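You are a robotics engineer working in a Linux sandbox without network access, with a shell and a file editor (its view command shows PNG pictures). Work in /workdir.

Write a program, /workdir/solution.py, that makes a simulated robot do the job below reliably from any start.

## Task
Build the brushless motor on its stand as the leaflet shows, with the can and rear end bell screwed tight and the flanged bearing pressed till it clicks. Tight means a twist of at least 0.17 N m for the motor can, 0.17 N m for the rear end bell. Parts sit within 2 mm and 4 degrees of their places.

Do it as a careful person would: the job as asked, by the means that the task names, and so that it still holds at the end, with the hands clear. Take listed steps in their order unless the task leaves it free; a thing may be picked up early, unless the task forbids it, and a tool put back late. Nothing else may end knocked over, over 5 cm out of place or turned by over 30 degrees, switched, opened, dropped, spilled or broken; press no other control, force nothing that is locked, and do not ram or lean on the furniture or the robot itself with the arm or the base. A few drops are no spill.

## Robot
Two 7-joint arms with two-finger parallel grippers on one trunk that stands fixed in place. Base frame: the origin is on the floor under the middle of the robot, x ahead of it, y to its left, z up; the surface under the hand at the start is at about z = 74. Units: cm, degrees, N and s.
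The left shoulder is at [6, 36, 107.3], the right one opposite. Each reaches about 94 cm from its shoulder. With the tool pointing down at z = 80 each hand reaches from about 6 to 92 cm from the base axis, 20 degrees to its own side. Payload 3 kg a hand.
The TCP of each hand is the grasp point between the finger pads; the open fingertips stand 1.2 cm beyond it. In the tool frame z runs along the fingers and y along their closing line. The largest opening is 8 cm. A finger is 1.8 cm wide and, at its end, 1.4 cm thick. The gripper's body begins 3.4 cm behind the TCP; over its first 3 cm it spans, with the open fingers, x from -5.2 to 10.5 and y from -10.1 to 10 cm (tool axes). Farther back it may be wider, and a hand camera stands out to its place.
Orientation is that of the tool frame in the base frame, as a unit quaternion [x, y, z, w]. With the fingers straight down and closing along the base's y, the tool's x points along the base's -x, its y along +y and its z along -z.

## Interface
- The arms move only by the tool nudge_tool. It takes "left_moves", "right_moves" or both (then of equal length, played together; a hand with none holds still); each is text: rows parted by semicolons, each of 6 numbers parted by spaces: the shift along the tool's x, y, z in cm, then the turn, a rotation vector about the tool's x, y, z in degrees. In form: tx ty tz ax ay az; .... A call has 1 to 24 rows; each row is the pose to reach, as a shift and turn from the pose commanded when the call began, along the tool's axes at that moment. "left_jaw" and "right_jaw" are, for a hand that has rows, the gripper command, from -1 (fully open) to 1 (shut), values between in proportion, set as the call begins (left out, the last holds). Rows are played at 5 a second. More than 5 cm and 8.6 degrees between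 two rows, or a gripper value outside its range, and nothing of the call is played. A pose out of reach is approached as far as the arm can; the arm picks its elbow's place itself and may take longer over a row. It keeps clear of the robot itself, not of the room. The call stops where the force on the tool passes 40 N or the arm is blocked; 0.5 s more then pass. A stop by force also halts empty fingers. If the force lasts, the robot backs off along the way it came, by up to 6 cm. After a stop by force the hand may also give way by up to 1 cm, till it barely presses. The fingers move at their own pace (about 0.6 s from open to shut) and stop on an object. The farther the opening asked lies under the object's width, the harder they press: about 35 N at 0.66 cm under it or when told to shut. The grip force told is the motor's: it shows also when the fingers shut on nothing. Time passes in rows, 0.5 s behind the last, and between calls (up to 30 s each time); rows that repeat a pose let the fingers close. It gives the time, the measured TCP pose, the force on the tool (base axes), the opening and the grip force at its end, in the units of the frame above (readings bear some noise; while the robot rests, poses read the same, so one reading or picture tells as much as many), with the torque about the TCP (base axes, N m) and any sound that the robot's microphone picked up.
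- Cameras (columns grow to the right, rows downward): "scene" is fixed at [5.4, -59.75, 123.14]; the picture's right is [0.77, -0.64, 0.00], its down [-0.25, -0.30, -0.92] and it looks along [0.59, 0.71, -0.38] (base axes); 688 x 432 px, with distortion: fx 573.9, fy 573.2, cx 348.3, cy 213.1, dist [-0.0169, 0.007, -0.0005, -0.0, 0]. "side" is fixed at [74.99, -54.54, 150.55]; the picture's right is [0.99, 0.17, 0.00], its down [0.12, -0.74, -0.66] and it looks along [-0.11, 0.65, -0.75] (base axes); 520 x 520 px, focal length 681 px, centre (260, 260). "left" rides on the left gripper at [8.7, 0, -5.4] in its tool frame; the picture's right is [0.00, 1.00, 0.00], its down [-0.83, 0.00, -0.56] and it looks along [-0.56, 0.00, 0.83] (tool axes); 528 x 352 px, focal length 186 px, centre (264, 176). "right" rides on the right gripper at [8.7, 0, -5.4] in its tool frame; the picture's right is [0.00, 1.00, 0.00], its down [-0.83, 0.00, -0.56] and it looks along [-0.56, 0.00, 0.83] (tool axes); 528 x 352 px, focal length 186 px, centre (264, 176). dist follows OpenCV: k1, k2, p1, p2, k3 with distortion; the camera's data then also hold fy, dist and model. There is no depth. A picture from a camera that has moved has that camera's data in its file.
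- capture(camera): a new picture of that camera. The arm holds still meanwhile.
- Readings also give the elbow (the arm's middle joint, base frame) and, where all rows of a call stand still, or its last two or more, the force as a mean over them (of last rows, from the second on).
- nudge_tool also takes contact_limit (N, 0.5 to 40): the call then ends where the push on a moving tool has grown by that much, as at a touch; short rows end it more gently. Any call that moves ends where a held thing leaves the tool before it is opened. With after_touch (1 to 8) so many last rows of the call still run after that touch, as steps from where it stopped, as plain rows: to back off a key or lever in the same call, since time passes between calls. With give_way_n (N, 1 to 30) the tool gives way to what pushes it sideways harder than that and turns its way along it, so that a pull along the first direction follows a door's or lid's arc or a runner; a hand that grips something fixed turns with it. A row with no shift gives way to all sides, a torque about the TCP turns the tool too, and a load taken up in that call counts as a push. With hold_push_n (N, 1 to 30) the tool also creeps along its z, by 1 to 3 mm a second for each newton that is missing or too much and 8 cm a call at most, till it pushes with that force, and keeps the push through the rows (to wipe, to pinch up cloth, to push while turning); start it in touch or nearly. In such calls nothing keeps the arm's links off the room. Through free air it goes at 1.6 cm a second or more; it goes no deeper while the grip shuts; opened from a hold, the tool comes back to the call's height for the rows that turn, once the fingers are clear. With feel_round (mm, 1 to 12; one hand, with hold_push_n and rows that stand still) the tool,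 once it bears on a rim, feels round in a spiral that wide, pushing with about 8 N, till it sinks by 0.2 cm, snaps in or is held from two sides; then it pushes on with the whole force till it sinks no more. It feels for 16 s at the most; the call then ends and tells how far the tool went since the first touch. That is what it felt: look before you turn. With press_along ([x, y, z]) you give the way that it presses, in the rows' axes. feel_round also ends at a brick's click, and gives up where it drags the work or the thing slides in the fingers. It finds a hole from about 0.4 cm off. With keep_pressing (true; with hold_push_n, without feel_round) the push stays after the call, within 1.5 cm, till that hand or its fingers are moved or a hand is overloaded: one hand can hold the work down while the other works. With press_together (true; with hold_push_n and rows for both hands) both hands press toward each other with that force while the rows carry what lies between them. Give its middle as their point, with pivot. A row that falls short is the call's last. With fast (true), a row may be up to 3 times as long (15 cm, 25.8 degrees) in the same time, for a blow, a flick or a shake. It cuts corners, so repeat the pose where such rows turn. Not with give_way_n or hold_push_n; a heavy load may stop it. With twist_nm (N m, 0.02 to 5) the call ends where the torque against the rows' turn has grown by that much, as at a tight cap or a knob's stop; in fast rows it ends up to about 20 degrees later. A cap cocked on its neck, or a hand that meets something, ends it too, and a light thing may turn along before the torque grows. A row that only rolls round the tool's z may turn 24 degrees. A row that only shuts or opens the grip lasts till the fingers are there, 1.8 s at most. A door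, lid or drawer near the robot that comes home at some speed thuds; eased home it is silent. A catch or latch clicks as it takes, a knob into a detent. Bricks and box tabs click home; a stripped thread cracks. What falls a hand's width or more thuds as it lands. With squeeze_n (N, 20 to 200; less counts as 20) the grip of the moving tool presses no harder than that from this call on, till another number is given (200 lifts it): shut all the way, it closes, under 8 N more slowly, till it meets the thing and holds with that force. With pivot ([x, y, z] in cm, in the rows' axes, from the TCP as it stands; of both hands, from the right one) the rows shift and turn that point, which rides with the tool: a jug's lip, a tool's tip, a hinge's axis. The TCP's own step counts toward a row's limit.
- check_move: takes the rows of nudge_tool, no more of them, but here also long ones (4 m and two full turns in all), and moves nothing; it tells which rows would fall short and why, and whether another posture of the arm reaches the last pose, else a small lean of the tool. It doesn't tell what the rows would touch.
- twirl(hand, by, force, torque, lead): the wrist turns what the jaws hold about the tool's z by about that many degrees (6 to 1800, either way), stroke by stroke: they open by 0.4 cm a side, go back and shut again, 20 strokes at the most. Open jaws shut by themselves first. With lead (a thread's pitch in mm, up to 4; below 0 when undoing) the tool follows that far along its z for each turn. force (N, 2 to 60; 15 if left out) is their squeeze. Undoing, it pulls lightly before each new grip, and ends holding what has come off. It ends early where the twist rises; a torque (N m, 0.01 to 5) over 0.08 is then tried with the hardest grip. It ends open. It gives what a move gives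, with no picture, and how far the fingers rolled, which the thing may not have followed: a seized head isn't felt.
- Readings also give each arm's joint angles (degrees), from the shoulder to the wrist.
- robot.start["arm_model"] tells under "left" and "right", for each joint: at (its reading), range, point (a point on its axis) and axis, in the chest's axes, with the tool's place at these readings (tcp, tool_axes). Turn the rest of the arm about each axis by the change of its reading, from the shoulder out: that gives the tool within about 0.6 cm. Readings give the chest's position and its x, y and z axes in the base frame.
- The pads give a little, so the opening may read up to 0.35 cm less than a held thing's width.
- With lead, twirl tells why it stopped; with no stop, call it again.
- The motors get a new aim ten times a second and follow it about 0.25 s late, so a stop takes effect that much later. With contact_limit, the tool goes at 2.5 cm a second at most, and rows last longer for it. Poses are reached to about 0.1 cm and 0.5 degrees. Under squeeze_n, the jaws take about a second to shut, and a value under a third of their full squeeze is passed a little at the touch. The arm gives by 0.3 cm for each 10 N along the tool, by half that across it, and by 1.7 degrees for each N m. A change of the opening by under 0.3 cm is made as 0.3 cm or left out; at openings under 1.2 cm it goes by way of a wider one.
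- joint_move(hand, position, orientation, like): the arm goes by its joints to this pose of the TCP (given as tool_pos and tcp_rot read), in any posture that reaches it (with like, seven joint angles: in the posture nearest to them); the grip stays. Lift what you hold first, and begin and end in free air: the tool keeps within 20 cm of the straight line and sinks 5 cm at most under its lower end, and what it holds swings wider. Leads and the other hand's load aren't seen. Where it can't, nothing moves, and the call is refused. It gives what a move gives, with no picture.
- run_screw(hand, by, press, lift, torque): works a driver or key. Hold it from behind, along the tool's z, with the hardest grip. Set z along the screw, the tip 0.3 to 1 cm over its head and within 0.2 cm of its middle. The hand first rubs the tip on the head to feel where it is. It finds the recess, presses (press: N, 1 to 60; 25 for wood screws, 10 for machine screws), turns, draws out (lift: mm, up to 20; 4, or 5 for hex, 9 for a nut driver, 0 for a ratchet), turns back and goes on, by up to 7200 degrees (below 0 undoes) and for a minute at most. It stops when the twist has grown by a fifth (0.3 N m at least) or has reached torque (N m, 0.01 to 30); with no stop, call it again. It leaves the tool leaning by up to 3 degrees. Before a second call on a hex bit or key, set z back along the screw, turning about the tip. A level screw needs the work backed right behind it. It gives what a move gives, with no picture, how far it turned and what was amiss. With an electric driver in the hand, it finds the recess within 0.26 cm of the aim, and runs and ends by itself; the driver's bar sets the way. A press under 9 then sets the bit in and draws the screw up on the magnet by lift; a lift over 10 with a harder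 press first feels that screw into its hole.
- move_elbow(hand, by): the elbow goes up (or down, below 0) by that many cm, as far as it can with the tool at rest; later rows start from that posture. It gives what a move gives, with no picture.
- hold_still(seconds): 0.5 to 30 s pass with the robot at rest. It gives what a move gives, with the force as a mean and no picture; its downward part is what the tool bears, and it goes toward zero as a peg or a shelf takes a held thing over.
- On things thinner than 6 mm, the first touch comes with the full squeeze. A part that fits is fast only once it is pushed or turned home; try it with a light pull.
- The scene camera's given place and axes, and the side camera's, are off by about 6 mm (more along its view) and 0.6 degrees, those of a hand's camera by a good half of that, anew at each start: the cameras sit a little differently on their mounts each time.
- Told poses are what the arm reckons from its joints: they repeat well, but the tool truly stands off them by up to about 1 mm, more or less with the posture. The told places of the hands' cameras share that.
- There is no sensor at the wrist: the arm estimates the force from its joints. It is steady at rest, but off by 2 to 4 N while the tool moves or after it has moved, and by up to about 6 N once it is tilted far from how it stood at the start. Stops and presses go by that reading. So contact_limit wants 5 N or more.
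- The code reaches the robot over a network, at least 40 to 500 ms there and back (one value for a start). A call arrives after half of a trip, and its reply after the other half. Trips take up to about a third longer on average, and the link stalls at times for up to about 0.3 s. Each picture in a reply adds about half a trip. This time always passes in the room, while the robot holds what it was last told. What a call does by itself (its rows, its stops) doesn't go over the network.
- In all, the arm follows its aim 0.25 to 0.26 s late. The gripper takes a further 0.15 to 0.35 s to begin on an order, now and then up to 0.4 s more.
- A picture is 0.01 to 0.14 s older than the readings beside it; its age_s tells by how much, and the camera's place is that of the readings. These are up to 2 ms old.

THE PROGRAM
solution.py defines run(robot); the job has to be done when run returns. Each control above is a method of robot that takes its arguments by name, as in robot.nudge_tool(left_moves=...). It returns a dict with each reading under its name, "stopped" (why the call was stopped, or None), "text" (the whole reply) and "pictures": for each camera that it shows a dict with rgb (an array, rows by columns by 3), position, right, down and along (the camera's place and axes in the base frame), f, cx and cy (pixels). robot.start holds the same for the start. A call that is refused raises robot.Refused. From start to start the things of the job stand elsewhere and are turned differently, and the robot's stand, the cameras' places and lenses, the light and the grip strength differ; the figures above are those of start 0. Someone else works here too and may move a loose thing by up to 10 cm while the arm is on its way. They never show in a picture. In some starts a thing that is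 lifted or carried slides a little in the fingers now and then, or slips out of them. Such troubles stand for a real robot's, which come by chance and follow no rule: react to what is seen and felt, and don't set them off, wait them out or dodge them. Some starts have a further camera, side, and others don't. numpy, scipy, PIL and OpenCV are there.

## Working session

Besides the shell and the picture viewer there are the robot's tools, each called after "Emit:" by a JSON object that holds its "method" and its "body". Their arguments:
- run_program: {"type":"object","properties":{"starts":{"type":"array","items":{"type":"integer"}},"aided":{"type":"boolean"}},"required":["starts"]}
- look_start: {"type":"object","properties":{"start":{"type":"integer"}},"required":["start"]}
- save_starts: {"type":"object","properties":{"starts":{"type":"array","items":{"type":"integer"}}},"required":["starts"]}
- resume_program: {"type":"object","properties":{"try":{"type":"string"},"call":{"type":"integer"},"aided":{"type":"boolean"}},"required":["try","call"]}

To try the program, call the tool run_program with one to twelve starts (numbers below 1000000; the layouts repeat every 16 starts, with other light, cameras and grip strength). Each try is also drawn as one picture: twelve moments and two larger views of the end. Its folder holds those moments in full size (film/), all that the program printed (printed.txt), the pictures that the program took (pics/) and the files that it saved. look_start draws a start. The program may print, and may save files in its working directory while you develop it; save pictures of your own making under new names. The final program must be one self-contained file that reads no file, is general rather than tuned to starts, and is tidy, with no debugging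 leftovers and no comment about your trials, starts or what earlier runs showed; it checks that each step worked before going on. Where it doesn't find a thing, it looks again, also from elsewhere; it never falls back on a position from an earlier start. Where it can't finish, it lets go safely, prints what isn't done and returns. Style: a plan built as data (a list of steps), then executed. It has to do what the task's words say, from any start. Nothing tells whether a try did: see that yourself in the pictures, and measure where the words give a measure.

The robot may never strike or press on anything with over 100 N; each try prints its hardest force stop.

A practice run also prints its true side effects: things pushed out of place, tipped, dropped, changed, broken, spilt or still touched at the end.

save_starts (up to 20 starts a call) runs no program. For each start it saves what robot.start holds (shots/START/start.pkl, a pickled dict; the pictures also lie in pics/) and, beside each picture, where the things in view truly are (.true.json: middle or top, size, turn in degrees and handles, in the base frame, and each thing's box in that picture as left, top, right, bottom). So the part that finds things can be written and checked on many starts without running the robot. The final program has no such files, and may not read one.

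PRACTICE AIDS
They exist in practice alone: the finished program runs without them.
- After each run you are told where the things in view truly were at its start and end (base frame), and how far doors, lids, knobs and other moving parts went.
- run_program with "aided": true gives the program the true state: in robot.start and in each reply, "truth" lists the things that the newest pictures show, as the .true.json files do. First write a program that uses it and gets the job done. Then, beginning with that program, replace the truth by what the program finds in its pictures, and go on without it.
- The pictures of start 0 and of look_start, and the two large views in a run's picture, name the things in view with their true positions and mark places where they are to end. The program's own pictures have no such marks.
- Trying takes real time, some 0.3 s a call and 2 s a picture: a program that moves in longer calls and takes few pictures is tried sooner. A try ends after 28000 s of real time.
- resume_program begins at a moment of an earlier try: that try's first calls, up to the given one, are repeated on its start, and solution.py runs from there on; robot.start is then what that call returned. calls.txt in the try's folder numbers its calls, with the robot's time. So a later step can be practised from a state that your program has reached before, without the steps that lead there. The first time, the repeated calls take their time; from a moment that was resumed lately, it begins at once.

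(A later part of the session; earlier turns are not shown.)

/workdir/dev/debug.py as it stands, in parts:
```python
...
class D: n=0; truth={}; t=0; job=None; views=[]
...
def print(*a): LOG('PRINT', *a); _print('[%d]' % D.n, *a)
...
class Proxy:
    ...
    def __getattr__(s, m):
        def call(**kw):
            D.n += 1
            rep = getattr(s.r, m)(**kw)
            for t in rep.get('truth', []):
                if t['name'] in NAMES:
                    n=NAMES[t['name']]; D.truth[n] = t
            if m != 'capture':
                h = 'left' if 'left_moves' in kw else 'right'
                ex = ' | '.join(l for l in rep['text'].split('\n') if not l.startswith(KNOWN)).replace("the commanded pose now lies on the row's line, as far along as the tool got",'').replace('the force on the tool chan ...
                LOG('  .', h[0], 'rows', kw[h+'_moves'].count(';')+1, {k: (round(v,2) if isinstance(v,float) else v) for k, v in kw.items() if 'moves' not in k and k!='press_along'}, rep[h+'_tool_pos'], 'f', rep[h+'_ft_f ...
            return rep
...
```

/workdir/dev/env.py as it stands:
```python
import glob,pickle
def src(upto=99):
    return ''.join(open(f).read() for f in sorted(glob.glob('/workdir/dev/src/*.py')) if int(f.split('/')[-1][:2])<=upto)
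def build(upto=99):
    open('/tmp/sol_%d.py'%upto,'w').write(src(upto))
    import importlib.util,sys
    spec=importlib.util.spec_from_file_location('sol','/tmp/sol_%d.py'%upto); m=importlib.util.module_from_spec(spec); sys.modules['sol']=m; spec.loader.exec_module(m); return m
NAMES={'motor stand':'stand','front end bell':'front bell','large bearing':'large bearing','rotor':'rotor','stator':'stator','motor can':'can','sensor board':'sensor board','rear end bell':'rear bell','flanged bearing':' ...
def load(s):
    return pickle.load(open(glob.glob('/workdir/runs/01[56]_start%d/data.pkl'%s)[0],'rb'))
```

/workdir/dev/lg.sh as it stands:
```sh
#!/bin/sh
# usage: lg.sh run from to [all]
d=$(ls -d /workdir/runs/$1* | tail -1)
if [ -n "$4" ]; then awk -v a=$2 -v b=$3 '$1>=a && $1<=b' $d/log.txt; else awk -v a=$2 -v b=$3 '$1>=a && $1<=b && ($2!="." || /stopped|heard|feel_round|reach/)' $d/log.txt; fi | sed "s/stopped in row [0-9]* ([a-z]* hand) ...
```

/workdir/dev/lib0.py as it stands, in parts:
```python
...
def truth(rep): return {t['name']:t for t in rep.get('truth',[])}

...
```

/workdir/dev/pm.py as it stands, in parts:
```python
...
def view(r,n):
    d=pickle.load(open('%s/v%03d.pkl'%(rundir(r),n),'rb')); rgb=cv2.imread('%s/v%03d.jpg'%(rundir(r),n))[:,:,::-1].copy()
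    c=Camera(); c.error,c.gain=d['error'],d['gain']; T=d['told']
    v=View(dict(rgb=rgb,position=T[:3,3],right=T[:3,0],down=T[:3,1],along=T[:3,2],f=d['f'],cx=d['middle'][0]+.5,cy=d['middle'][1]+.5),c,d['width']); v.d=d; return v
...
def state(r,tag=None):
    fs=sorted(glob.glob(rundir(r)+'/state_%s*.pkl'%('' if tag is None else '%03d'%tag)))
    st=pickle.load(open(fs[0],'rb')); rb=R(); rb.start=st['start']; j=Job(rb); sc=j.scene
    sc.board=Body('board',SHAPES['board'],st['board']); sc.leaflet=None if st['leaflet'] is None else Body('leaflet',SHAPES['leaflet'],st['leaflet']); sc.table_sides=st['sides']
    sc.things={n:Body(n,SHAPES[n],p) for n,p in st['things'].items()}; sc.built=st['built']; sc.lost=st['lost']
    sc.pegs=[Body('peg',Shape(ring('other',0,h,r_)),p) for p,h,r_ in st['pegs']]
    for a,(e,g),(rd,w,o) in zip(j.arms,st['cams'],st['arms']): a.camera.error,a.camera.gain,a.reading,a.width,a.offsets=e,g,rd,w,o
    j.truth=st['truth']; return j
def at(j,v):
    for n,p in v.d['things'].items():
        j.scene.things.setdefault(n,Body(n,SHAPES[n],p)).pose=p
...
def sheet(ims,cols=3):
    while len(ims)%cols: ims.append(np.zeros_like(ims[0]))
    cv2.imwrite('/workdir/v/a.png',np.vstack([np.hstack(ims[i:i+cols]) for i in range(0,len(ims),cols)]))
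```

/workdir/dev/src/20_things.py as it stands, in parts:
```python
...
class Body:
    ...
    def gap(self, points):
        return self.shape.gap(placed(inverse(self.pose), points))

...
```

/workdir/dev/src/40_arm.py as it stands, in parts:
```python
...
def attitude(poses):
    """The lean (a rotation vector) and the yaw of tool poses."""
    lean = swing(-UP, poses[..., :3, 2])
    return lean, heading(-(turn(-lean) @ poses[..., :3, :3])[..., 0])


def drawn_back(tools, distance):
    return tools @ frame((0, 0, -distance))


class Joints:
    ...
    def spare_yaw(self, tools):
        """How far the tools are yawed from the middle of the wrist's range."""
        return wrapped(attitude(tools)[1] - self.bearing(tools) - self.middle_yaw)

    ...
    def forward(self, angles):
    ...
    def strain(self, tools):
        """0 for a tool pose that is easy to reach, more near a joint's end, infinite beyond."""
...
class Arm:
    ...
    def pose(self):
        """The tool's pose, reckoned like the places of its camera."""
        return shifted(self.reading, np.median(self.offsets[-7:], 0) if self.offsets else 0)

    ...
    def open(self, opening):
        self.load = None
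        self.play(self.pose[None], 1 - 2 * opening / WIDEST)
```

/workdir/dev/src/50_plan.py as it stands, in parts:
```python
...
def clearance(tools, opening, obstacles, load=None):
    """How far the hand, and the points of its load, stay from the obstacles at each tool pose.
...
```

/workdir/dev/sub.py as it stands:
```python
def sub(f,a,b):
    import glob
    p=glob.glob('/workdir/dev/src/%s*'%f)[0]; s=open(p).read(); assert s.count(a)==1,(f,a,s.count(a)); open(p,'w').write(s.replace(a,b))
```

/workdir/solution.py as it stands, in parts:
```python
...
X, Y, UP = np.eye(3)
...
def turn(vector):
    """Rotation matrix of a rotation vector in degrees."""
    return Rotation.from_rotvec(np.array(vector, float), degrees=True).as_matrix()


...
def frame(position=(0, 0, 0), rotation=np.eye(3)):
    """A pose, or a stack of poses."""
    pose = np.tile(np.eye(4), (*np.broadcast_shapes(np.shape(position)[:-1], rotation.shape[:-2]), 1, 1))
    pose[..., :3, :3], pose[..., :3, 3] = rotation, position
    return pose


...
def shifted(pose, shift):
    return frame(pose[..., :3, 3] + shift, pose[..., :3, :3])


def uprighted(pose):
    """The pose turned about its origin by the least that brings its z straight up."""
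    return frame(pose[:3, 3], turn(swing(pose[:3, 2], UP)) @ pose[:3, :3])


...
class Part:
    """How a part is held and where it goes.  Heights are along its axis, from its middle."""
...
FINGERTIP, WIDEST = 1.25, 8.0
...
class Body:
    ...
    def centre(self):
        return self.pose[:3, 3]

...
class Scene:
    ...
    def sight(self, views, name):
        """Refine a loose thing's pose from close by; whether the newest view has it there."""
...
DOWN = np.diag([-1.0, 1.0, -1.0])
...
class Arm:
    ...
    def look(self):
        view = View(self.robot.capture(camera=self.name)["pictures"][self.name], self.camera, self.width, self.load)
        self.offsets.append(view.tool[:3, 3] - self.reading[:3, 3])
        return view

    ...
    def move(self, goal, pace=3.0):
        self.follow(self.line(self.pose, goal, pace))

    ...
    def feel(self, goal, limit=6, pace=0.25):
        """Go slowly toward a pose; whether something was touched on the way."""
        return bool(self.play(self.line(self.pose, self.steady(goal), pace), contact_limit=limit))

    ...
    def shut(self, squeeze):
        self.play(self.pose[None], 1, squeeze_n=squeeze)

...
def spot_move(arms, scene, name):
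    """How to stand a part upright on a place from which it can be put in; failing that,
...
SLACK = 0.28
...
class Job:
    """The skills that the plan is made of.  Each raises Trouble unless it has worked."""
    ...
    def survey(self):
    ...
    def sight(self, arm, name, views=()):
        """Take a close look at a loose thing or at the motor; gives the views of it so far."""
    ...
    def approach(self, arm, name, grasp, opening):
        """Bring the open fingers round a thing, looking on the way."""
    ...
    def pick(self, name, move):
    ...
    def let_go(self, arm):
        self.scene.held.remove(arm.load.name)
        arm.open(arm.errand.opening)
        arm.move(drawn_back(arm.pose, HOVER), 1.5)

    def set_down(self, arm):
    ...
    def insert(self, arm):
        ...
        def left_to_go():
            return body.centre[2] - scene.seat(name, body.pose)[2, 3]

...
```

```bash
cd /workdir/dev; W=170 sh lg.sh 025_start2 86 96 all | cut -c1-150; python - <<'E'
from pm import *
j=state('025_start2',127)
ims=[]
for n in (90,94,101,103):
    try: v=view('025_start2',n)
    except Exception as e: print(n,e); continue
    at(j,v); print(n,v.d['truth']['stator']['centre'],v.tool[:3,3])
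    ims.append(cv2.resize(v.rgb[100:352,120:408,::-1],None,fx=2,fy=2))
sheet(ims,2)
E
```

```text
86 . l rows 1 {left_jaw: -0.01} [64.1, 1.33, 83.78] f [-0.5, 0.2, 0.7] mz 0.13 w 4.06 
87 . l rows 5 {} [64.06, 1.35, 89.74] f [0.1, -0.1, -0.1] mz -0.05 w 4.06 
88 motor True large bearing est [64.23 1.42 79.58] tilt 0.0 ERR [0.13 0.12 0.08] tt 0 [0.28/114, 0.62/222, 0.33/15]
88 SEATED True rotor est [64.23 1.42 81.63] tilt 0.0 ERR [0.13 0.12 0.03] tt 0 [0.76/132] [64.1, 1.3, 81.6]
88 ===== put_in stator cpu 32
88 PICK stator left pitch 0 lean 0 to [64.23 1.42 82.53] True
89 . l rows 24 {left_jaw: -0.45} [61.86, 28.2, 84.96] f [-0.3, -0.2, -0.8] mz 0.1 w 5.76 
90 sight True stator est [61.96 28.33 77.13] tilt 0.0 ERR [ 0.06 0.13 -0.07] tt 0 [0.80/176]
91 . l rows 7 {cl: 8} [61.89, 28.37, 81.89] f [0.9, -0.8, -0.1] mz 0.13 w 5.76 
92 sight True stator est [61.96 28.31 77.15] tilt 0.0 ERR [ 0.06 0.11 -0.05] tt 0 [0.82/209]
93 . l rows 6 {cl: 8} [61.8, 28.25, 78.9] f [-0.5, -1.1, -0.2] mz 0.13 w 5.76 
94 sight True stator est [61.97 28.31 77.16] tilt 0.0 ERR [ 0.07 0.11 -0.04] tt 0 [0.81/195]
95 . l rows 2 {} [61.93, 28.31, 78.94] f [0.3, -1.5, -1.0] mz -0.12 w 5.76 
96 . l rows 2 {} [61.8, 28.23, 78.95] f [0.2, -1.1, -1.0] mz -0.16 w 5.76 
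90 [61.9, 28.2, 77.2] [61.96 28.28 85.  ]
94 [61.9, 28.2, 77.2] [61.89 28.29 78.94]
101 [64.1, 1.3, 91.4] [64.25  1.35 94.71]
103 [64.2, 1.3, 88.3] [64.03  1.44 91.56]
```

View /workdir/v/a.png

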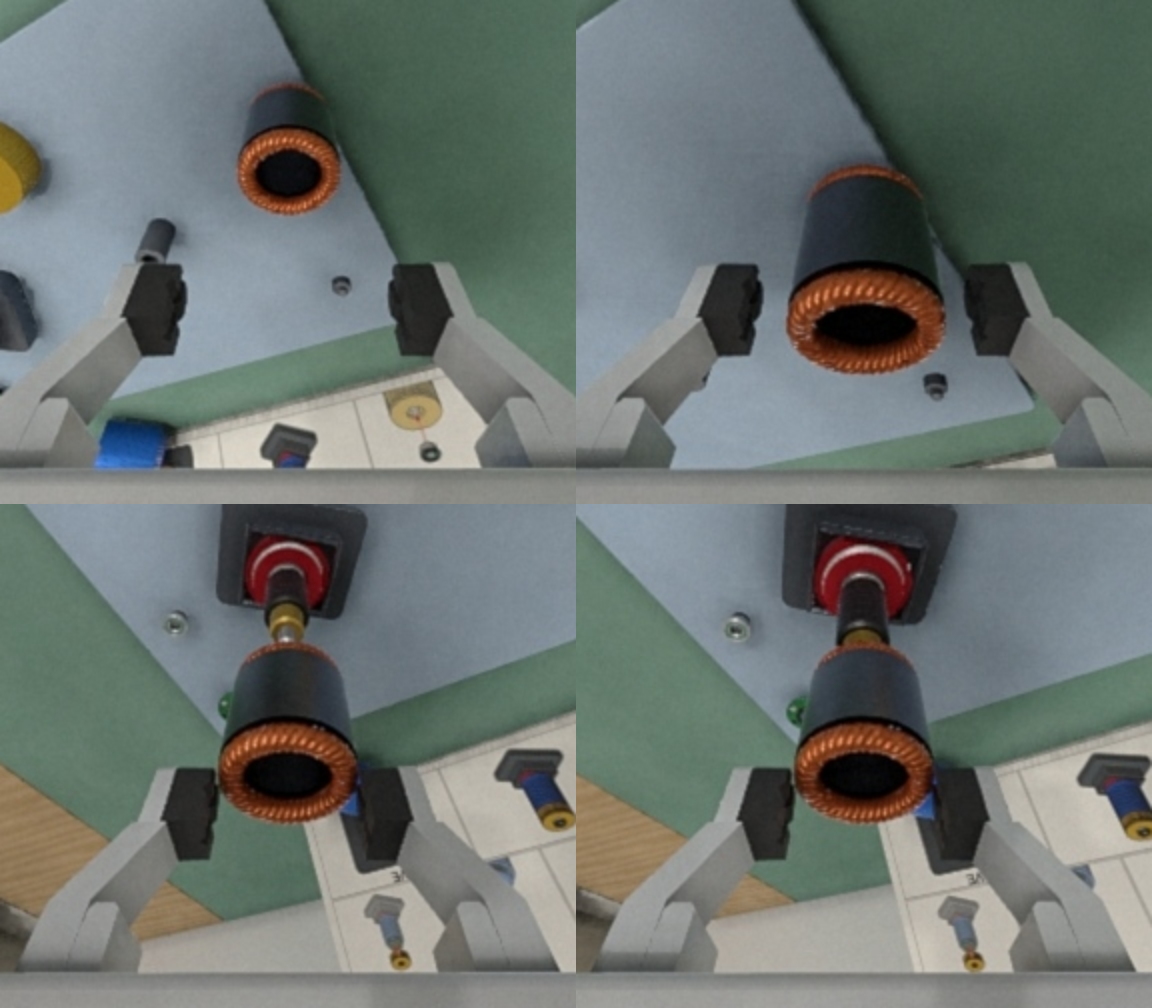

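```bash
cd /workdir/dev; for r in ../runs/02[345]_*; do grep -h " load " $r/log.txt | sed -E 's/.* load (.*) est .* ERR \[(.*)\] true tilt ([0-9]+) hold .*\[.([0-9.]+)\/([0-9]+).\]/\1|\4|\5|\2/' | awk -F'|' -v r=$(basename $r) '{split($4,e," "); a[$1]=a[$1] sprintf(" %s(%.1f)",$2,e[3])} END{for(k in a) print k, r, a[k]}'; done | sort | cut -c1-150
```

```text
can 023_start1  0.60(-0.2) 0.95(0.0) 0.95(0.0)
can 024_start3  0.53(-0.3) 0.98(-0.1) 0.99(-0.1)
can 024_start4  0.73(0.1) 0.49(-0.3) 0.97(-0.0) 0.96(-0.0)
can 024_start6  0.85(0.1) 0.53(-0.4) 0.91(-0.0) 0.86(-0.1) 0.88(0.0) 0.82(-0.0)
can 024_start7  0.51(-0.3) 0.86(-0.1) 0.89(-0.2) 0.85(-0.1) 0.89(-0.1)
can 025_start0  0.58(-0.1) 0.55(-0.2)
can 025_start11  0.91(0.1) 0.90(0.1)
can 025_start12  0.56(-0.2) 0.94(0.0) 0.95(-0.0)
can 025_start5  0.64(-0.1) 0.54(0.0) 0.87(-0.0) 0.85(0.1)
flanged bearing 023_start1  0.73(-0.0) 0.78(-0.1)
flanged bearing 024_start3  0.86(-0.2) 0.86(-0.2)
flanged bearing 024_start4  0.43(-0.1) 0.50(-0.0) 0.66(-0.2)
flanged bearing 024_start6  0.64(-0.1) 0.65(-0.1)
flanged bearing 024_start7  0.67(-0.0) 0.72(-0.1)
flanged bearing 025_start11  0.77(0.0) 0.80(-0.1)
front bell 023_start1  0.93(0.0) 0.94(0.0)
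front bell 024_start3  0.94(-0.1) 0.93(-0.0)
front bell 024_start4  0.96(0.0) 0.95(0.1)
front bell 024_start6  0.97(-0.0) 0.99(-0.1) 0.96(-0.1) 1.00(-0.0)
front bell 024_start7  0.97(-0.1) 0.97(-0.0)
front bell 025_start0  0.99(0.0) 1.00(0.1)
front bell 025_start11  0.98(0.0) 0.98(0.1) 0.96(0.1) 0.97(0.1)
front bell 025_start12  0.93(0.0) 0.94(0.1)
front bell 025_start2  0.93(-0.0) 0.95(0.0) 0.93(0.0) 0.96(-0.0)
front bell 025_start5  0.88(0.0) 0.92(0.1) 0.87(0.1) 0.91(0.1)
large bearing 023_start1  0.86(-0.0) 0.92(-0.0)
large bearing 024_start3  0.84(-0.1) 0.85(-0.1)
large bearing 024_start4  0.85(-0.1) 0.87(-0.1)
large bearing 024_start6  0.88(-0.1) 0.88(-0.1)
large bearing 024_start7  0.83(-0.0) 0.86(-0.1) 0.92(-0.1)
large bearing 025_start0  0.85(-0.0) 0.91(0.0)
large bearing 025_start11  0.90(0.0) 0.92(-0.1)
large bearing 025_start12  0.77(-0.0) 0.86(-0.1)
large bearing 025_start2  0.78(-0.0) 0.86(-0.0)
large bearing 025_start5  0.85(0.0) 0.89(0.1)
rear bell 023_start1  0.96(0.0) 0.91(0.0)
rear bell 024_start3  0.93(-0.0) 1.00(-0.0) 0.97(0.0)
rear bell 024_start4  0.93(-0.0) 1.00(0.1) 1.00(-0.0)
rear bell 024_start6  0.94(-0.0) 0.99(0.0)
rear bell 024_start7  1.00(-0.1) 1.00(-0.1)
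rear bell 025_start11  1.00(0.0) 0.98(0.1)
rotor 023_start1  0.68(0.1) 0.72(0.1)
rotor 024_start3  0.59(0.0) 0.75(0.1)
rotor 024_start4  0.74(-0.0) 0.91(-0.0)
rotor 024_start6  0.69(-0.0) 0.80(0.0)
rotor 024_start7  0.78(0.1) 0.88(0.0)
rotor 025_start0  0.65(0.1) 0.82(0.1)
rotor 025_start11  0.75(0.1) 0.86(0.1)
rotor 025_start12  0.78(0.1) 0.90(0.1)
rotor 025_start2  0.65(0.0) 0.78(0.1)
rotor 025_start5  0.70(0.1) 0.80(0.1)
sensor board 023_start1  0.60(-0.0) 0.59(0.1) 0.63(0.1) 0.62(0.0) 0.67(0.1) 0.62(0.0) 0.64(-0.0) 0.64(0.0) 0.66(-0.0) 0.66(0.1)
sensor board 024_start3  0.37(0.0) 0.39(-0.0)
sensor board 024_start4  0.58(-0.1) 0.57(-0.1)
sensor board 024_start6  0.47(-0.0) 0.42(-0.0)
sensor board 024_start7  0.30(-0.1) 0.37(-0.1)
sensor board 025_start11  0.68(-0.0)
stand 024_start7  0.72(-0.0)
stator 023_start1  0.75(0.0) 0.76(0.0)
stator 024_start3  0.72(-0.0) 0.65(-0.1)
stator 024_start4  0.78(-0.1) 0.73(-0.1)
stator 024_start6  0.64(-0.1) 0.78(-0.0) 0.74(-0.0)
stator 024_start7  0.60(-0.1) 0.85(-0.1) 0.81(-0.1)
stator 025_start0  0.77(-0.1) 0.76(-0.0)
stator 025_start11  0.84(0.0) 0.83(0.0)
stator 025_start12  0.78(-0.0) 0.76(0.1)
stator 025_start2  0.14(1.6) 0.16(1.6) 0.19(1.5) 0.17(1.5) 0.19(1.4) 0.18(1.3) 0.20(1.1) 0.19(1.1) 0.16(1.1) 0.20(0.9) 0.26(0.7) 0.28(0.5)
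stator 025_start5  0.84(0.1) 0.83(0.1)
```

```bash
cd /workdir/dev; grep -n "sensor" ../runs/025_start5/log.txt | head -3 | cut -c1-100; n=$(grep "===== put_in sensor" ../runs/025_start5/log.txt | head -1 | cut -d' ' -f1); W=170 sh lg.sh 025_start5 $n $((n+42)) all | cut -c1-150
```

```text
23:22     sensor board est [78.62 -9.54 76.  ] tilt 0.0 ERR [ 0.02 -0.14  0.1 ] true tilt 0
260:225 ===== put_in sensor board cpu 57
261:225 PICK sensor board right pitch 15 lean 15 to [75.75  7.3  85.98] True
225 . l rows 3 {} [75.75, 7.44, 90.05] f [0.4, 0.0, -2.3] mz -0.24 w 6.81 
225 ===== put_in sensor board cpu 57
225 PICK sensor board right pitch 15 lean 15 to [75.75 7.3 85.98] True
226 . l rows 24 {left_jaw: -1.0} [39.92, 40.0, 103.96] f [0.8, -0.1, -1.8] mz -0.02 w 8.01 
227 . r rows 13 {right_jaw: -0.01} [69.21, -17.75, 103.79] f [2.1, -0.6, -0.2] mz 0.15 w 4.11 
228 . r rows 13 {right_jaw: -0.01} [78.13, -10.71, 83.29] f [2.7, 1.9, 0.3] mz 0.1 w 4.11 
229 sight True sensor board est [78.58 -9.49 75.94] tilt 0.0 ERR [-0.02 0.01 0.04] tt 0 [0.83/396]
230 . r rows 7 {cl: 8} [78.45, -10.1, 80.52] f [4.3, 1.0, -2.2] mz 0.11 w 4.11 
231 sight True sensor board est [78.58 -9.5 75.94] tilt 0.0 ERR [-0.02 0. 0.04] tt 0 [0.80/390]
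232 . r rows 7 {cl: 8} [78.68, -9.31, 77.41] f [3.1, 0.9, -0.9] mz 0.22 w 4.11 
233 sight True sensor board est [78.59 -9.5 75.94] tilt 0.0 ERR [-0.01 0. 0.04] tt 0 [0.67/383]
234 . r rows 2 {} [78.72, -9.3, 77.56] f [3.4, 1.0, -1.3] mz 0.03 w 4.11 
235 . r rows 2 {} [78.7, -9.29, 77.43] f [3.6, 1.1, -1.1] mz 0.03 w 4.11 
236 . r rows 2 {} [78.7, -9.29, 77.44] f [3.6, 1.1, -1.3] mz 0.03 w 4.11 
237 . r rows 1 {squeeze_n: 20, right_jaw: 1} [78.72, -9.33, 77.59] f [5.2, 2.9, 1.6] mz 0.11 w 0.0 
238 . r rows 1 {right_jaw: -0.01} [78.72, -9.34, 77.49] f [2.8, 3.7, -0.3] mz 0.02 w 4.0 
238 PRINT Trouble: the fingers did not close on the sensor board
238 ===== recover cpu 59
239 . r rows 1 {right_jaw: -0.3} [78.72, -9.33, 77.51] f [2.8, 3.7, -0.3] mz 0.02 w 5.2 
240 . r rows 6 {} [78.07, -10.82, 83.27] f [3.8, 2.0, -2.6] mz -0.05 w 5.2 
240 ===== put_in sensor board cpu 59
240 PICK sensor board right pitch 15 lean 15 to [75.75 7.3 85.98] True
241 . r rows 7 {right_jaw: -0.01} [77.7, -10.39, 83.34] f [3.2, 0.6, -1.0] mz 0.05 w 4.21 
242 sight True sensor board est [78.64 -9.53 75.95] tilt 0.0 ERR [-0.06 -0.03 0.05] tt 0 [0.87/399]
243 . r rows 7 {cl: 8} [78.25, -9.96, 80.39] f [1.0, 1.1, -1.3] mz 0.21 w 4.21 
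244 sight True sensor board est [78.63 -9.53 75.94] tilt 0.0 ERR [-0.07 -0.03 0.04] tt 0 [0.84/389]
245 . r rows 7 {cl: 8} [78.8, -9.43, 77.47] f [2.4, 1.7, 1.8] mz -0.01 w 4.21 
246 sight True sensor board est [78.63 -9.53 75.95] tilt 0.0 ERR [-0.07 -0.03 0.05] tt 0 [0.73/382]
247 . r rows 2 {} [78.81, -9.42, 77.49] f [2.4, 1.7, 1.8] mz -0.02 w 4.21 
248 . r rows 1 {squeeze_n: 20, right_jaw: 1} [78.84, -9.34, 77.49] f [3.0, 2.6, 1.5] mz -0.03 w 2.16 
249 . r rows 4 {} [78.82, -9.33, 79.21] f [3.0, 2.3, -0.4] mz 0.03 w 0.0 the held thing left the tool; the commanded pose is now the measured one
249 PRINT Trouble: the sensor board slipped out of the fingers
249 ===== recover cpu 62
249 LOST sensor board
250 . r rows 1 {right_jaw: 0.7} [78.82, -9.33, 79.2] f [2.9, 2.5, 0.0] mz 0.0 w 1.2 
251 . r rows 6 {} [77.7, -10.47, 85.01] f [2.6, 2.3, -1.4] mz -0.02 w 1.2 
251 ===== put_in sensor board cpu 62
252 . r rows 14 {right_jaw: -1.0} [66.82, -3.68, 92.01] f [1.8, 2.0, -2.7] mz -0.07 w 8.01 
254 . r rows 16 {right_jaw: -1.0} [73.63, -6.68, 92.04] f [2.3, 0.9, -1.2] mz 0.07 w 8.01 
256 . r rows 13 {right_jaw: -1.0} [73.78, -2.53, 91.98] f [2.7, 0.5, -1.4] mz 0.06 w 8.01 
257 . r rows 12 {right_jaw: -1.0} [73.68, 0.34, 92.05] f [3.1, 0.0, -0.6] mz -0.03 w 8.01 
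259 . r rows 24 {right_jaw: -1.0} [40.1, -40.16, 103.92] f [4.4, 2.9, 1.2] mz -0.1 w 8.01 
260 . l rows 18 {left_jaw: -1.0} [66.66, 18.4, 92.0] f [0.0, -0.5, -0.2] mz -0.02 w 8.01 
262 . l rows 16 {left_jaw: -1.0} [73.65, 21.39, 92.0] f [0.7, 0.9, -2.4] mz -0.09 w 8.01 
264 . l rows 13 {left_jaw: -1.0} [73.69, 17.26, 92.04] f [0.0, 1.7, -2.3] mz 0.01 w 8.01 
265 . l rows 12 {left_jaw: -1.0} [73.67, 14.37, 91.99] f [-0.6, 2.7, -1.3] mz 0.02 w 8.01 
266 seek: lost set()
266 PICK sensor board right pitch 15 lean 15 to [75.75 7.3 85.98] True
267 . l rows 22 {left_jaw: -1.0} [39.87, 39.94, 103.91] f [0.6, 1.0, -0.9] mz 0.03 w 8.01 
```

```bash
cd /workdir/dev; for r in 024_start3 025_start11; do echo $r; grep -B3 -h "left the tool" ../runs/$r/log.txt | sed "s/'//g; s/the commanded pose is now the measured one//" | cut -c1-170; done; W=150 sh lg.sh 025_start5 278 292 all
```

```text
024_start3
30   . l rows 2 {} [59.01, 2.52, 77.01] f [1.5, -0.6, 1.9] mz 0.05 w 6.01 t 92.8 
31   . l rows 1 {squeeze_n: 25, left_jaw: 1} [58.99, 2.56, 77.02] f [1.4, -0.5, 2.0] mz 0.05 w 4.0 t 94.4 
32   . l rows 4 {} [58.93, 2.57, 78.98] f [1.1, -0.2, -1.0] mz -0.15 w 4.0 t 95.9 
33   . l rows 11 {} [59.11, -0.53, 84.85] f [1.2, 0.9, 1.8] mz -0.04 w 0.85 t 97.8 stopped in row 5 (left hand): the held thing left the tool; 
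--
56 sight True front bell est [59.    1.13 75.59] tilt 0.0 ERR [ 0.   -0.07 -0.01] true tilt 0 [0.88/235]
57   . r rows 1 {squeeze_n: 25, right_jaw: 1} [58.98, 1.17, 77.02] f [-0.7, -0.2, 2.8] mz 0.06 w 4.06 t 156.2 
58   . r rows 4 {} [58.97, 1.11, 79.01] f [-0.4, 0.0, -1.3] mz 0.02 w 4.06 t 157.7 
59   . r rows 10 {} [59.17, -2.05, 84.76] f [-1.7, 0.2, 1.9] mz -0.02 w 1.85 t 159.4 stopped in row 5 (right hand): the held thing left the tool; 
025_start11
76   . l rows 2 {} [62.93, 4.42, 82.12] f [-2.0, 1.3, -0.4] mz 0.01 w 3.99 t 172.9 
77   . l rows 2 {} [62.91, 4.42, 81.99] f [-2.0, 1.7, -0.2] mz 0.0 w 3.99 t 174.2 
78   . l rows 1 {squeeze_n: 30, left_jaw: 1} [62.92, 4.41, 82.0] f [-1.9, 1.3, 0.2] mz -0.01 w 2.25 t 176.1 
79   . l rows 6 {} [62.92, 4.44, 86.07] f [-1.7, -0.4, 1.6] mz -0.24 w 0.0 t 178.5 stopped in row 5 (left hand): the held thing left the tool; 
--
103 sight True rotor est [62.9   4.46 79.81] tilt 0.0 ERR [ 0.1  -0.04  0.01] true tilt 0 [0.85/130]
104   . r rows 2 {} [62.87, 4.54, 82.0] f [-0.1, -0.2, 1.0] mz 0.21 w 4.09 t 240.4 
105   . r rows 1 {squeeze_n: 30, right_jaw: 1} [62.89, 4.53, 82.01] f [0.1, 0.0, 1.0] mz 0.2 w 2.25 t 242.5 
106   . r rows 6 {} [62.82, 4.52, 85.28] f [-0.3, -0.2, -0.5] mz -0.03 w 1.01 t 243.9 stopped in row 4 (right hand): the held thing left the tool; 
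--
259   . r rows 13 {} [67.4, -3.18, 92.29] f [-0.9, -0.9, 0.7] mz 0.08 w 2.18 t 589.7 
260 motor True can est [67.29 -3.38 81.99] tilt 0.0 ERR [-0.01  0.02 -0.11] true tilt 0 [0.19/93, 0.32/19, 0.00/0, 0.51/56, 0.05/8, 0.74/178]
260 load sensor board est [67.32 -3.22 90.89] tilt 0.3 ERR [ 0.02 -0.02 -0.01] true tilt 0 hold [-0.14  0.02  1.36] [0.68/335]
261   . r rows 7 {contact_limit: 6} [67.35, -3.39, 89.49] f [0.4, -0.8, 1.1] mz 0.27 w 1.22 t 592.7 stopped in row 7 (right hand): the held thing left the tool; 
278 . r rows 6 {} [77.87, -10.65, 84.95] f [3.8, 0.2, -2.6] mz 0.03 w 2.0 
278 ===== put_in sensor board cpu 67
279 . r rows 15 {right_jaw: -1.0} [66.75, -3.74, 92.01] f [4.0, 1.4, 0.1] mz 0.12 w 8.01 
281 . r rows 16 {right_jaw: -1.0} [73.76, -6.67, 91.96] f [0.9, 1.6, -1.9] mz 0.05 w 8.01 
283 . r rows 13 {right_jaw: -1.0} [73.81, -4.51, 92.06] f [1.9, -1.1, -0.7] mz -0.04 w 8.01 right hand out of reach, approached as far as the arm can:
284 PRINT Trouble: row 1 steps farther than a row can; nothing moved
284 ===== recover cpu 67
284 ===== put_in sensor board cpu 67
285 . r rows 9 {right_jaw: -1.0} [66.69, -3.68, 92.02] f [3.0, 1.4, -1.1] mz -0.03 w 8.01 
287 . r rows 16 {right_jaw: -1.0} [73.69, -6.75, 92.05] f [1.9, 2.0, 0.2] mz -0.05 w 8.01 
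289 . r rows 13 {right_jaw: -1.0} [73.78, -4.63, 91.99] f [2.4, 0.7, 0.1] mz 0.02 w 8.01 right hand out of reach, approached as far as the arm can: ro
290 PRINT Trouble: row 1 steps farther than a row can; nothing moved
290 ===== recover cpu 68
290 ===== give_up cpu 68
291 . r rows 24 {right_jaw: -1.0} [73.73, -4.79, 93.51] f [4.8, 2.3, -0.3] mz -0.07 w 8.01 right hand out of reach, approached as far as the arm can: 
292 . r rows 18 {right_jaw: -1.0} [40.19, -40.15, 103.97] f [3.4, 0.5, 0.4] mz 0.0 w 8.01 
292 PRINT Not done: lay the sensor board on; put on the rear end bell; screw the rear end bell tight; put in the flanged bearing; press the flanged be
```

```bash
cd /workdir/dev; grep -h "reach" ../runs/02[3-5]*/log.txt | cut -c1-330 | head; python - <<'E'
from pm import *
j=state('025_start5',284)
a=j.arms[1]; print(attitude(a.pose), a.joints.spare_yaw(a.pose), a.joints.strain(a.pose[None]))
E
python -c "
import pickle,glob
st=pickle.load(open(glob.glob('/workdir/shots/0/start.pkl')[0],'rb')); print(st['text'][:1500])"
```

```text
283   . r rows 13 {'right_jaw': -1.0} [73.81, -4.51, 92.06] f [1.9, -1.1, -0.7] mz -0.04 w 8.01 t 629.7 right hand out of reach, approached as far as the arm can: row 9 (row 9: joint 1 at its end (1 is at the shoulder); short by 0.4 cm and 6.0 degrees)
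289   . r rows 13 {'right_jaw': -1.0} [73.78, -4.63, 91.99] f [2.4, 0.7, 0.1] mz 0.02 w 8.01 t 640.8 right hand out of reach, approached as far as the arm can: row 8 (row 8: joint 1 at its end (1 is at the shoulder); short by 0.5 cm and 6.0 degrees)
291   . r rows 24 {'right_jaw': -1.0} [73.73, -4.79, 93.51] f [4.8, 2.3, -0.3] mz -0.07 w 8.01 t 642.2 right hand out of reach, approached as far as the arm can: row 1 (row 1: joint 1 at its end (1 is at the shoulder); short by 0.9 cm and 0.0 degrees)
(array([ 0.15, -0.43,  0.  ]), np.float64(38.174489010395284)) -31.109792068790796 [0.]
time: 0.0
left_tool_pos: [64.9, 20.07, 102.37]
left_tcp_rot: [0.0, 1.0, 0.0, 0.0]
left_ft_force: [0.0, 0.0, 0.0]
left_moment: [0.0, 0.0, 0.0]
left_gripper_width: 8.0
left_grip_force: 0.0
left_joint angles: [9.9, 13.2, 5.6, 108.5, -1.5, 58.3, 16.1]
left_elbow: [20.81, 32.6, 136.21]
right_tool_pos: [55.19, -20.34, 105.12]
right_tcp_rot: [0.0, 1.0, 0.0, 0.0]
right_ft_force: [0.0, 0.0, 0.0]
right_moment: [0.0, 0.0, 0.0]
right_gripper_width: 8.0
right_grip_force: 0.0
right_joint angles: [12.6, -4.2, 5.0, 126.5, 0.4, 57.6, 17.3]
right_elbow: [11.6, -33.99, 139.4]
chest position: [0.0, -0.01, 107.29]
chest axes: [[1.0, 0.0004, 0.0], [-0.0004, 1.0, 0.0], [0.0, 0.0, 1.0]]
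```

```bash
cd /workdir/dev; python - <<'E'
from sub import sub
# arm links
sub('40','''        pose, axes = pose @ self.home, np.stack(axes, 1)
        sweep = np.radians(np.cross(axes, pose[:, None, :3, 3] - np.stack(points, 1)))
        return pose, np.swapaxes(np.concatenate([sweep, axes], 2), 1, 2)

    def strain(self, tools):
        """0 for a tool pose that is easy to reach, more near a joint's end, infinite beyond."""
''','''        return pose @ self.home, np.stack(axes, 1), np.stack(points, 1)

    def strain(self, tools, obstacles):
        """0 for a tool pose that is easy to reach, more near a joint's end, and infinite
        beyond it or where the wrist or the forearm would come up against something."""
''')
sub('40','''            pose, slopes = self.forward(angles)
''','''            pose, axes, points = self.forward(angles)
''')
sub('40','''            slopes = slopes[:, :, self.moving]
            across = np.swapaxes(slopes, 1, 2)
            step = np.linalg.solve(across @ slopes + 0.002 * np.eye(6), across @ miss[..., None])[..., 0]
''','''            slopes = np.concatenate([np.radians(np.cross(axes, pose[:, None, :3, 3] - points)), axes], 2)[:, self.moving]
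            step = np.linalg.solve(slopes @ np.swapaxes(slopes, 1, 2) + 0.002 * np.eye(6), slopes @ miss[..., None])[..., 0]
''')
sub('40','''        return np.where((np.abs(miss).max(1) < 0.3) & (over.max(1) < 1), (over ** 2).sum(1), np.inf)
''','''        links = np.concatenate([points[:, 5] + along * (points[:, 3] - points[:, 5]) + aside * axes[:, 5]
                                for along in (0, 0.2, 0.4, 0.6) for aside in (-7, 0, 7)])
        room = np.min([body.gap(links) for body in obstacles], 0).reshape(-1, len(tools)).min(0)
        return np.where((np.abs(miss).max(1) < 0.3) & (over.max(1) < 1) & (room > self.girth), (over ** 2).sum(1), np.inf)
''')
sub('40','''    moving = [0, 1, 3, 4, 5, 6]
''','''    moving, girth = [0, 1, 3, 4, 5, 6], 7
''')
sub('50','arm.joints.strain(drawn_back(tools[open_to], back))','arm.joints.strain(drawn_back(tools[open_to], back), obstacles)')
sub('50','''        if clearance(fine, opening, obstacles, load).min() > wanted and np.isfinite(arm.joints.strain(fine[2::2])).all():
''','''        if (clearance(fine, opening, obstacles, load).min() > wanted
                and (len(fine) < 4 or arm.joints.strain(fine[3::2], obstacles).max() < np.inf)):
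''')
# short chunk
sub('40','''            if reply["stopped"]:
                return reply["stopped"]
        return None
''','''            if reply["stopped"] or "out of reach" in reply["text"]:
                return reply["stopped"] or "out of reach"
        return None
''')
E
sed -i "s/'t', rep\['time'\], ex\[:200\])/'t', rep['time'], 'J', [round(x) for x in rep[h+'_joint angles']], ex[:200])/" debug.py
sed -i 's/ s\/ t \[0-9.\]\* \/ \/"/ s\/ t [0-9.]* J [^]]*]\/ \/"/' lg.sh; tail -1 lg.sh; cat all12.sh; cat t12.py
```

```text
if [ -n "$4" ]; then awk -v a=$2 -v b=$3 '$1>=a && $1<=b' $d/log.txt; else awk -v a=$2 -v b=$3 '$1>=a && $1<=b && ($2!="." || /stopped|heard|feel_round|reach/)' $d/log.txt; fi | sed "s/stopped in row [0-9]* ([a-z]* hand)://; s/'//g; s/contact_limit/cl/; s/ true tilt/ tt/; s/  */ /g; s/ t [0-9.]* J [^]]*]/ /" | cut -c1-${W:-170}
export OMP_NUM_THREADS=1 OPENBLAS_NUM_THREADS=1; (python t12.py 0 1 2 3 4 5 6 7 > /tmp/o1 2>&1 & sleep 1; python t12.py 8 9 10 11 12 13 14 15 > /tmp/o2 2>&1; wait); cat /tmp/o1 /tmp/o2
from env import *
S=build(59); globals().update({k:v for k,v in vars(S).items() if k[:2]!="__"})
import sys,time
np.set_printoptions(precision=1,suppress=True,linewidth=200)
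class R: pass
def mk(s):
    d=load(s); r=R(); r.start=d['start']; arms=[Arm(r,'left'),Arm(r,'right')]
    for a in arms: a.reading=a.rest
    P,C=pickle.load(open('/tmp/found%d.pkl'%s,'rb')); sc=Scene()
    sc.board=Body('board',SHAPES['board'],P['board']); sc.leaflet=Body('leaflet',SHAPES['leaflet'],P['leaflet'])
    for n in MARKS: sc.enter(Body(n,SHAPES[n],P[n]))
    return arms,sc
def desc(m,sc,n):
    a=sc.things[n].pose@m.symmetry@m.grasp; b=m.goal@m.grasp
    return '%s p%.0f w%.1f lean %.0f>%.0f c%.1f'%(m.arm.name[0],angle_between(m.grasp[:3,2],-UP),m.width,angle_between(a[:3,2],-UP),angle_between(b[:3,2],-UP),m.cost)
if __name__=='__main__':
  for s in map(int,sys.argv[1:]):
    arms,sc=mk(s); t=time.time(); out=[]
    cs=[screwing_cost(a,sc,sc.things['stand'].centre) for a in arms]
    if min(cs)>1:
        m=stand_move(arms,sc); out.append('stand %s'%(m and desc(m,sc,'stand')))
        if m: sc.things['stand'].pose=m.goal
    for n in list(PARTS)[1:]:
        for k in range(3):
            m=seat_move(arms,sc,n)
            if m: break
            m2=spot_move(arms,sc,n); out.append('%s: %s'%(n,desc(m2,sc,n) if m2 else None))
            if not m2: break
            sc.things[n].pose=m2.goal
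        if not m: out.append('NO PLAN %s'%sc.things[n].centre); del sc.things[n]; continue
        if angle_between((m.goal@m.grasp)[:3,2],-UP)>2: out.append('%s seat %s'%(n,desc(m,sc,n)))
        sc.things[n].pose=shifted(m.goal,-0.5*UP); sc.built.append(n)
    print(s,np.array(cs),' | '.join(out),'t %.0f'%(time.time()-t),flush=True)
```

```bash
cd /workdir/dev; python - <<'E'
from sub import sub
sub('20','''    run: float = 0      # how much farther it goes when it is screwed or pressed home
''','''    run: float = 0      # how much farther it goes when it is screwed or pressed home
    slack: float = 0.28  # how far short of its seat it may be let go
''')
sub('20','Part(2.26, 20, 1.25, onto="can", entry=1.4, seat=8.75)','Part(4.0, 20, 0.85, onto="can", entry=1.4, seat=8.75, slack=0.48)')
sub('60','SLACK = 0.28\n','')
sub('60','left_to_go() > SLACK','left_to_go() > part.slack')
sub('60','left_to_go() < SLACK','left_to_go() < part.slack')
E
cat > exp.py <<'E'
import sys; sys.path.insert(0,'/workdir/dev')
from env import src
s=src()+open('/workdir/dev/debug.py').read()+open(sys.argv[1]).read()
compile(s,'solution.py','exec'); open('/workdir/solution.py','w').write(s)
E
cat > x1.py <<'E'

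def run(robot):
    robot=Proxy(robot); job=Job(robot); job.survey(); sc=job.scene; n='sensor board'
    m=spot_move(job.arms,sc,n); print(m.arm.name,m.goal[:3,3],m.grasp[:3,3])
    job.pick(n,m); arm=m.arm; body=sc.things[n]
    try: job.set_down(arm)
    except Trouble as t: print(t); job.let_go(arm); job.sight(arm,n)
    for width,opening,pitch in ((4,5.8,0),(4,5.8,0),(4,5.8,15),(2.26,3.2,0),(2.26,3.2,15),(4,5.8,30)):
      try:
        body.pose=frame(body.centre,arm.pose[:3,:3]@DOWN.T); body.pose=uprighted(body.pose)
        g=frame((0.4-FINGERTIP+1.25)*UP*0+0.2*UP,turn(pitch*Y)@DOWN)@frame((0.7*np.sign(pitch),0,-FINGERTIP))
        job.approach(arm,n,g,opening)
        t=arm.feel(shifted(arm.pose,-1.0*UP)); z=arm.pose[2,3]-body.centre[2]
        arm.shut(20); w=arm.width
        arm.move(shifted(arm.pose,3*UP),1); arm.look()
        print(width,pitch,'touch',t,'z %.2f'%z,'w',w,arm.width,D.truth[n]['centre'],D.truth[n].get('tilt'))
        arm.feel(shifted(arm.pose,-3.3*UP)); arm.open(opening); arm.move(drawn_back(arm.pose,6)); job.sight(arm,n)
      except Trouble as t: print(t)
E
python exp.py x1.py
```

```text
(no output)
```

Emit:
{"method": "run_program", "body": {"starts": [1], "aided": true}}

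```text
start 1: the program crashed; ended at 94 s after 34 calls; force stops 0; side effects: none; picture: runs/026_start1/film.png
truly, at the start (base frame, cm): motor stand middle [58.1, 0.6, 76.7], turned 95.0 degrees; front end bell middle [48.9, 14.2, 75.6], turned 177.0 degrees; large bearing middle [54.9, 10.7, 75.7], turned -89.0 degrees; rotor middle [45.5, 3.1, 79.8], turned -89.0 degrees; stator middle [39.0, -12.6, 77.2], turned 52.0 degrees; sensor board middle [55.5, -23.3, 75.9], turned -89.0 degrees; motor can middle [60.4, -15.4, 77.3], turned -1.0 degrees; rear end bell middle [38.7, -21.2, 75.7], turned -127.0 degrees; flanged bearing middle [46.0, -23.4, 75.7], turned -89.0 degrees; blue parts board middle [47.7, -6.4, 75.6], turned -89.0 degrees; motor leaflet middle [79.5, -11.4, 87.3], turned -91.0 degrees
truly, at the end (base frame, cm): motor stand middle [58.1, 0.6, 76.7], turned 95.0 degrees; front end bell middle [48.9, 14.2, 75.6], turned 177.0 degrees; large bearing middle [54.9, 10.7, 75.7], turned -89.0 degrees; rotor middle [45.5, 3.1, 79.8], turned -89.0 degrees; stator middle [39.0, -12.6, 77.2], turned 52.0 degrees; sensor board middle [55.5, -23.2, 75.9], turned -102.0 degrees; motor can middle [60.7, -15.4, 77.3], turned 3.0 degrees; rear end bell middle [38.7, -21.2, 75.7], turned -127.0 degrees; flanged bearing middle [46.0, -23.4, 75.7], turned -89.0 degrees; blue parts board middle [47.7, -6.4, 75.6], turned -89.0 degrees; motor leaflet middle [79.5, -11.4, 87.3], turned -91.0 degrees
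[22] left [ 49.78 -14.85  75.02] [0.   0.   1.09]
Traceback (most recent call last):
  File "solution.py", line 1819, in run
    job.pick(n,m); arm=m.arm; body=sc.things[n]
    ~~~~~~~~^^^^^
  File "solution.py", line 1785, in w
    r = fn(*a, **k)
  File "solution.py", line 1548, in pick
    arm.move(shifted(arm.pose, (2 + PEGS.get(name, (0, 0))[1]) * UP), 1)
    ~~~~~~~~^^^^^^^^^^^^^^^^^^^^^^^^^^^^^^^^^^^^^^^^^^^^^^^^^^^^^^^^^^^^
  File "solution.py", line 1143, in move
    self.follow(self.line(self.pose, goal, pace))
    ~~~~~~~~~~~^^^^^^^^^^^^^^^^^^^^^^^^^^^^^^^^^^
  File "solution.py", line 1135, in follow
    if self.play(np.r_[poses, [goal]], None if opening is None else 1 - 2 * opening / WIDEST):
       ~~~~~~~~~^^^^^^^^^^^^^^^^^^^^^^^^^^^^^^^^^^^^^^^^^^^^^^^^^^^^^^^^^^^^^^^^^^^^^^^^^^^^^
  File "solution.py", line 1117, in play
    raise Trouble(f"the {self.load.name} slipped out of the fingers")
<run_path>.Trouble: the sensor board slipped out of the fingers
```

```bash
cd /workdir/dev; W=140 sh lg.sh 026 22 34 all | cut -c1-130; sed -i 's/    job.pick(n,m); arm=m.arm/    m.grasp=frame(0.85*UP,DOWN); job.pick(n,m); arm=m.arm/' x1.py; python exp.py x1.py
```

```text
22 seek: lost set()
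22 PRINT left [ 49.78 -14.85 75.02] [0. 0. 1.09]
22 PICK sensor board left pitch 0 lean 0 to [ 49.78 -14.85 75.02] False
23 . l rows 18 {left_jaw: -0.45} [53.74, -12.46, 92.0] f [0.3, 0.7, 0.4] mz -0.1 w 5.8  
24 . l rows 17 {left_jaw: -0.45} [55.6, -23.17, 83.02] f [0.0, 0.9, 0.3] mz -0.03 w 5.8  
25 sight True sensor board est [ 55.41 -23.4 75.95] tilt 0.0 ERR [-0.09 -0.1 0.05] tt 0 [0.74/424]
26 . l rows 6 {cl: 8} [55.45, -23.33, 80.0] f [-0.2, -0.1, 1.0] mz 0.09 w 5.8  
27 sight True sensor board est [ 55.4 -23.37 75.96] tilt 0.0 ERR [-0.1 -0.07 0.06] tt 0 [0.77/425]
28 . l rows 6 {cl: 8} [55.41, -23.33, 77.1] f [0.0, 0.0, 0.7] mz 0.04 w 5.8  
29 sight True sensor board est [ 55.43 -23.36 76.01] tilt 0.0 ERR [-0.07 -0.06 0.11] tt 0 [0.72/414]
30 . l rows 2 {} [55.59, -23.27, 77.09] f [0.7, 0.9, 0.6] mz 0.05 w 5.8  
31 . l rows 2 {} [55.52, -23.18, 77.09] f [0.8, 0.5, 0.4] mz 0.05 w 5.8  
32 . l rows 2 {} [55.45, -23.29, 77.06] f [1.0, 0.2, 0.9] mz 0.05 w 5.8  
33 . l rows 1 {squeeze_n: 20, left_jaw: 1} [55.45, -23.29, 77.06] f [1.0, 0.2, 0.7] mz 0.05 w 3.85  
34 . l rows 4 {} [55.44, -23.33, 78.59] f [0.5, 0.8, 0.5] mz -0.04 w 2.65  the held thing left the tool; the commanded pose is now
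```

Emit:
{"method": "run_program", "body": {"starts": [1], "aided": true}}

```text
start 1: the program ran to its end; ended at 219 s after 133 calls; force stops 0; side effects: none; picture: runs/027_start1/film.png
truly, at the start (base frame, cm): motor stand middle [58.1, 0.6, 76.7], turned 95.0 degrees; front end bell middle [48.9, 14.2, 75.6], turned 177.0 degrees; large bearing middle [54.9, 10.7, 75.7], turned -89.0 degrees; rotor middle [45.5, 3.1, 79.8], turned -89.0 degrees; stator middle [39.0, -12.6, 77.2], turned 52.0 degrees; sensor board middle [55.5, -23.3, 75.9], turned -89.0 degrees; motor can middle [60.4, -15.4, 77.3], turned -1.0 degrees; rear end bell middle [38.7, -21.2, 75.7], turned -127.0 degrees; flanged bearing middle [46.0, -23.4, 75.7], turned -89.0 degrees; blue parts board middle [47.7, -6.4, 75.6], turned -89.0 degrees; motor leaflet middle [79.5, -11.4, 87.3], turned -91.0 degrees
truly, at the end (base frame, cm): motor stand middle [58.1, 0.6, 76.7], turned 95.0 degrees; front end bell middle [48.9, 14.2, 75.6], turned 177.0 degrees; large bearing middle [54.9, 10.7, 75.7], turned -89.0 degrees; rotor middle [45.5, 3.1, 79.8], turned -89.0 degrees; stator middle [39.0, -12.6, 77.2], turned 52.0 degrees; sensor board middle [50.3, -14.7, 75.0], turned -96.0 degrees; motor can middle [60.7, -15.4, 77.3], turned 3.0 degrees; rear end bell middle [38.7, -21.2, 75.7], turned -127.0 degrees; flanged bearing middle [46.0, -23.4, 75.7], turned -89.0 degrees; blue parts board middle [47.7, -6.4, 75.6], turned -89.0 degrees; motor leaflet middle [79.5, -11.4, 87.3], turned -91.0 degrees
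[22] left [ 49.78 -14.85  75.02] [0.   0.   1.09]
[53] 4 0 touch True z 0.99 w 3.9 3.9 [50.0, -14.7, 78.0] 0
[69] 4 0 touch True z 1.01 w 3.9 3.9 [50.1, -14.7, 78.1] 0
[84] 4 15 touch True z 1.17 w 3.9 3.9 [50.1, -14.7, 78.1] 1
[98] 2.26 0 touch True z 1.18 w 2.18 2.18 [50.2, -14.6, 78.0] 1
[114] 2.26 15 touch True z 1.39 w 2.21 2.18 [50.2, -14.7, 78.0] 1
[129] 4 30 touch True z 1.25 w 3.85 3.85 [50.3, -14.6, 78.0] 0
```

```bash
cd /workdir/dev; grep -h " J " ../runs/027_start1/log.txt | head -16 | sed -E 's/rows.*\} //; s/ f .* J/ J/' | cut -c1-100; python - <<'E'
import pickle,glob
for f in sorted(glob.glob('/workdir/runs/026_start1/v*.pkl')):
    d=pickle.load(open(f,'rb')); print(f[-7:-4],d['truth'].get('can',{}).get('centre'),end=' ')
E
```

```text
1   . l [39.98, 39.93, 103.99] J [2, -36, -9, 157, -6, 59, -2] 
2   . r [40.04, -39.99, 104.0] J [-3, -36, -4, 157, -2, 58, -5] 
3   . l [50.01, 15.01, 103.97] J [16, 2, 7, 118, 7, 78, 20] 
5   . l [40.05, 40.11, 103.93] J [2, -36, -8, 157, -6, 59, -2] 
6   . r [49.97, -15.05, 103.88] J [10, 3, 13, 118, 7, 78, 20] 
8   . r [43.89, -17.03, 92.05] J [10, -6, 17, 151, 4, 35, 24] 
10   . r [50.88, -20.04, 92.02] J [9, 2, 11, 142, -1, 36, -70] 
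12   . r [50.89, -15.81, 92.1] J [14, 4, 10, 138, -2, 38, 30] 
13   . r [50.89, -13.11, 91.98] J [19, 6, 8, 136, -1, 38, 97] 
15   . r [40.03, -40.01, 104.01] J [13, -37, -20, 157, -14, 60, 4] 
16   . l [44.06, 5.14, 92.11] J [18, 4, 21, 139, -2, 37, 41] 
18   . l [50.93, 8.09, 91.93] J [8, 10, 24, 131, -6, 40, -54] 
20   . l [51.07, 5.61, 92.03] J [19, 12, 15, 128, -5, 41, 35] 
21   . l [51.07, 3.56, 91.98] J [28, 13, 7, 126, -3, 41, 108] 
23   . l [53.83, -12.84, 91.95] J [22, 36, 28, 94, -20, 55, -14] 
24   . l [55.49, -23.14, 82.82] J [30, 65, 35, 61, -35, 64, -95] 
004 [60.4, -15.4, 77.3] 007 [60.4, -15.4, 77.3] 009 [60.4, -15.4, 77.3] 011 [60.4, -15.4, 77.3] 014 [60.4, -15.4, 77.3] 017 [60.4, -15.4, 77.3] 019 [60.4, -15.4, 77.3] 022 [60.4, -15.4, 77.3] 025 [60.4, -15.4, 77.3] 027 [60.4, -15.4, 77.3] 029 [60.4, -15.4, 77.3] 
```

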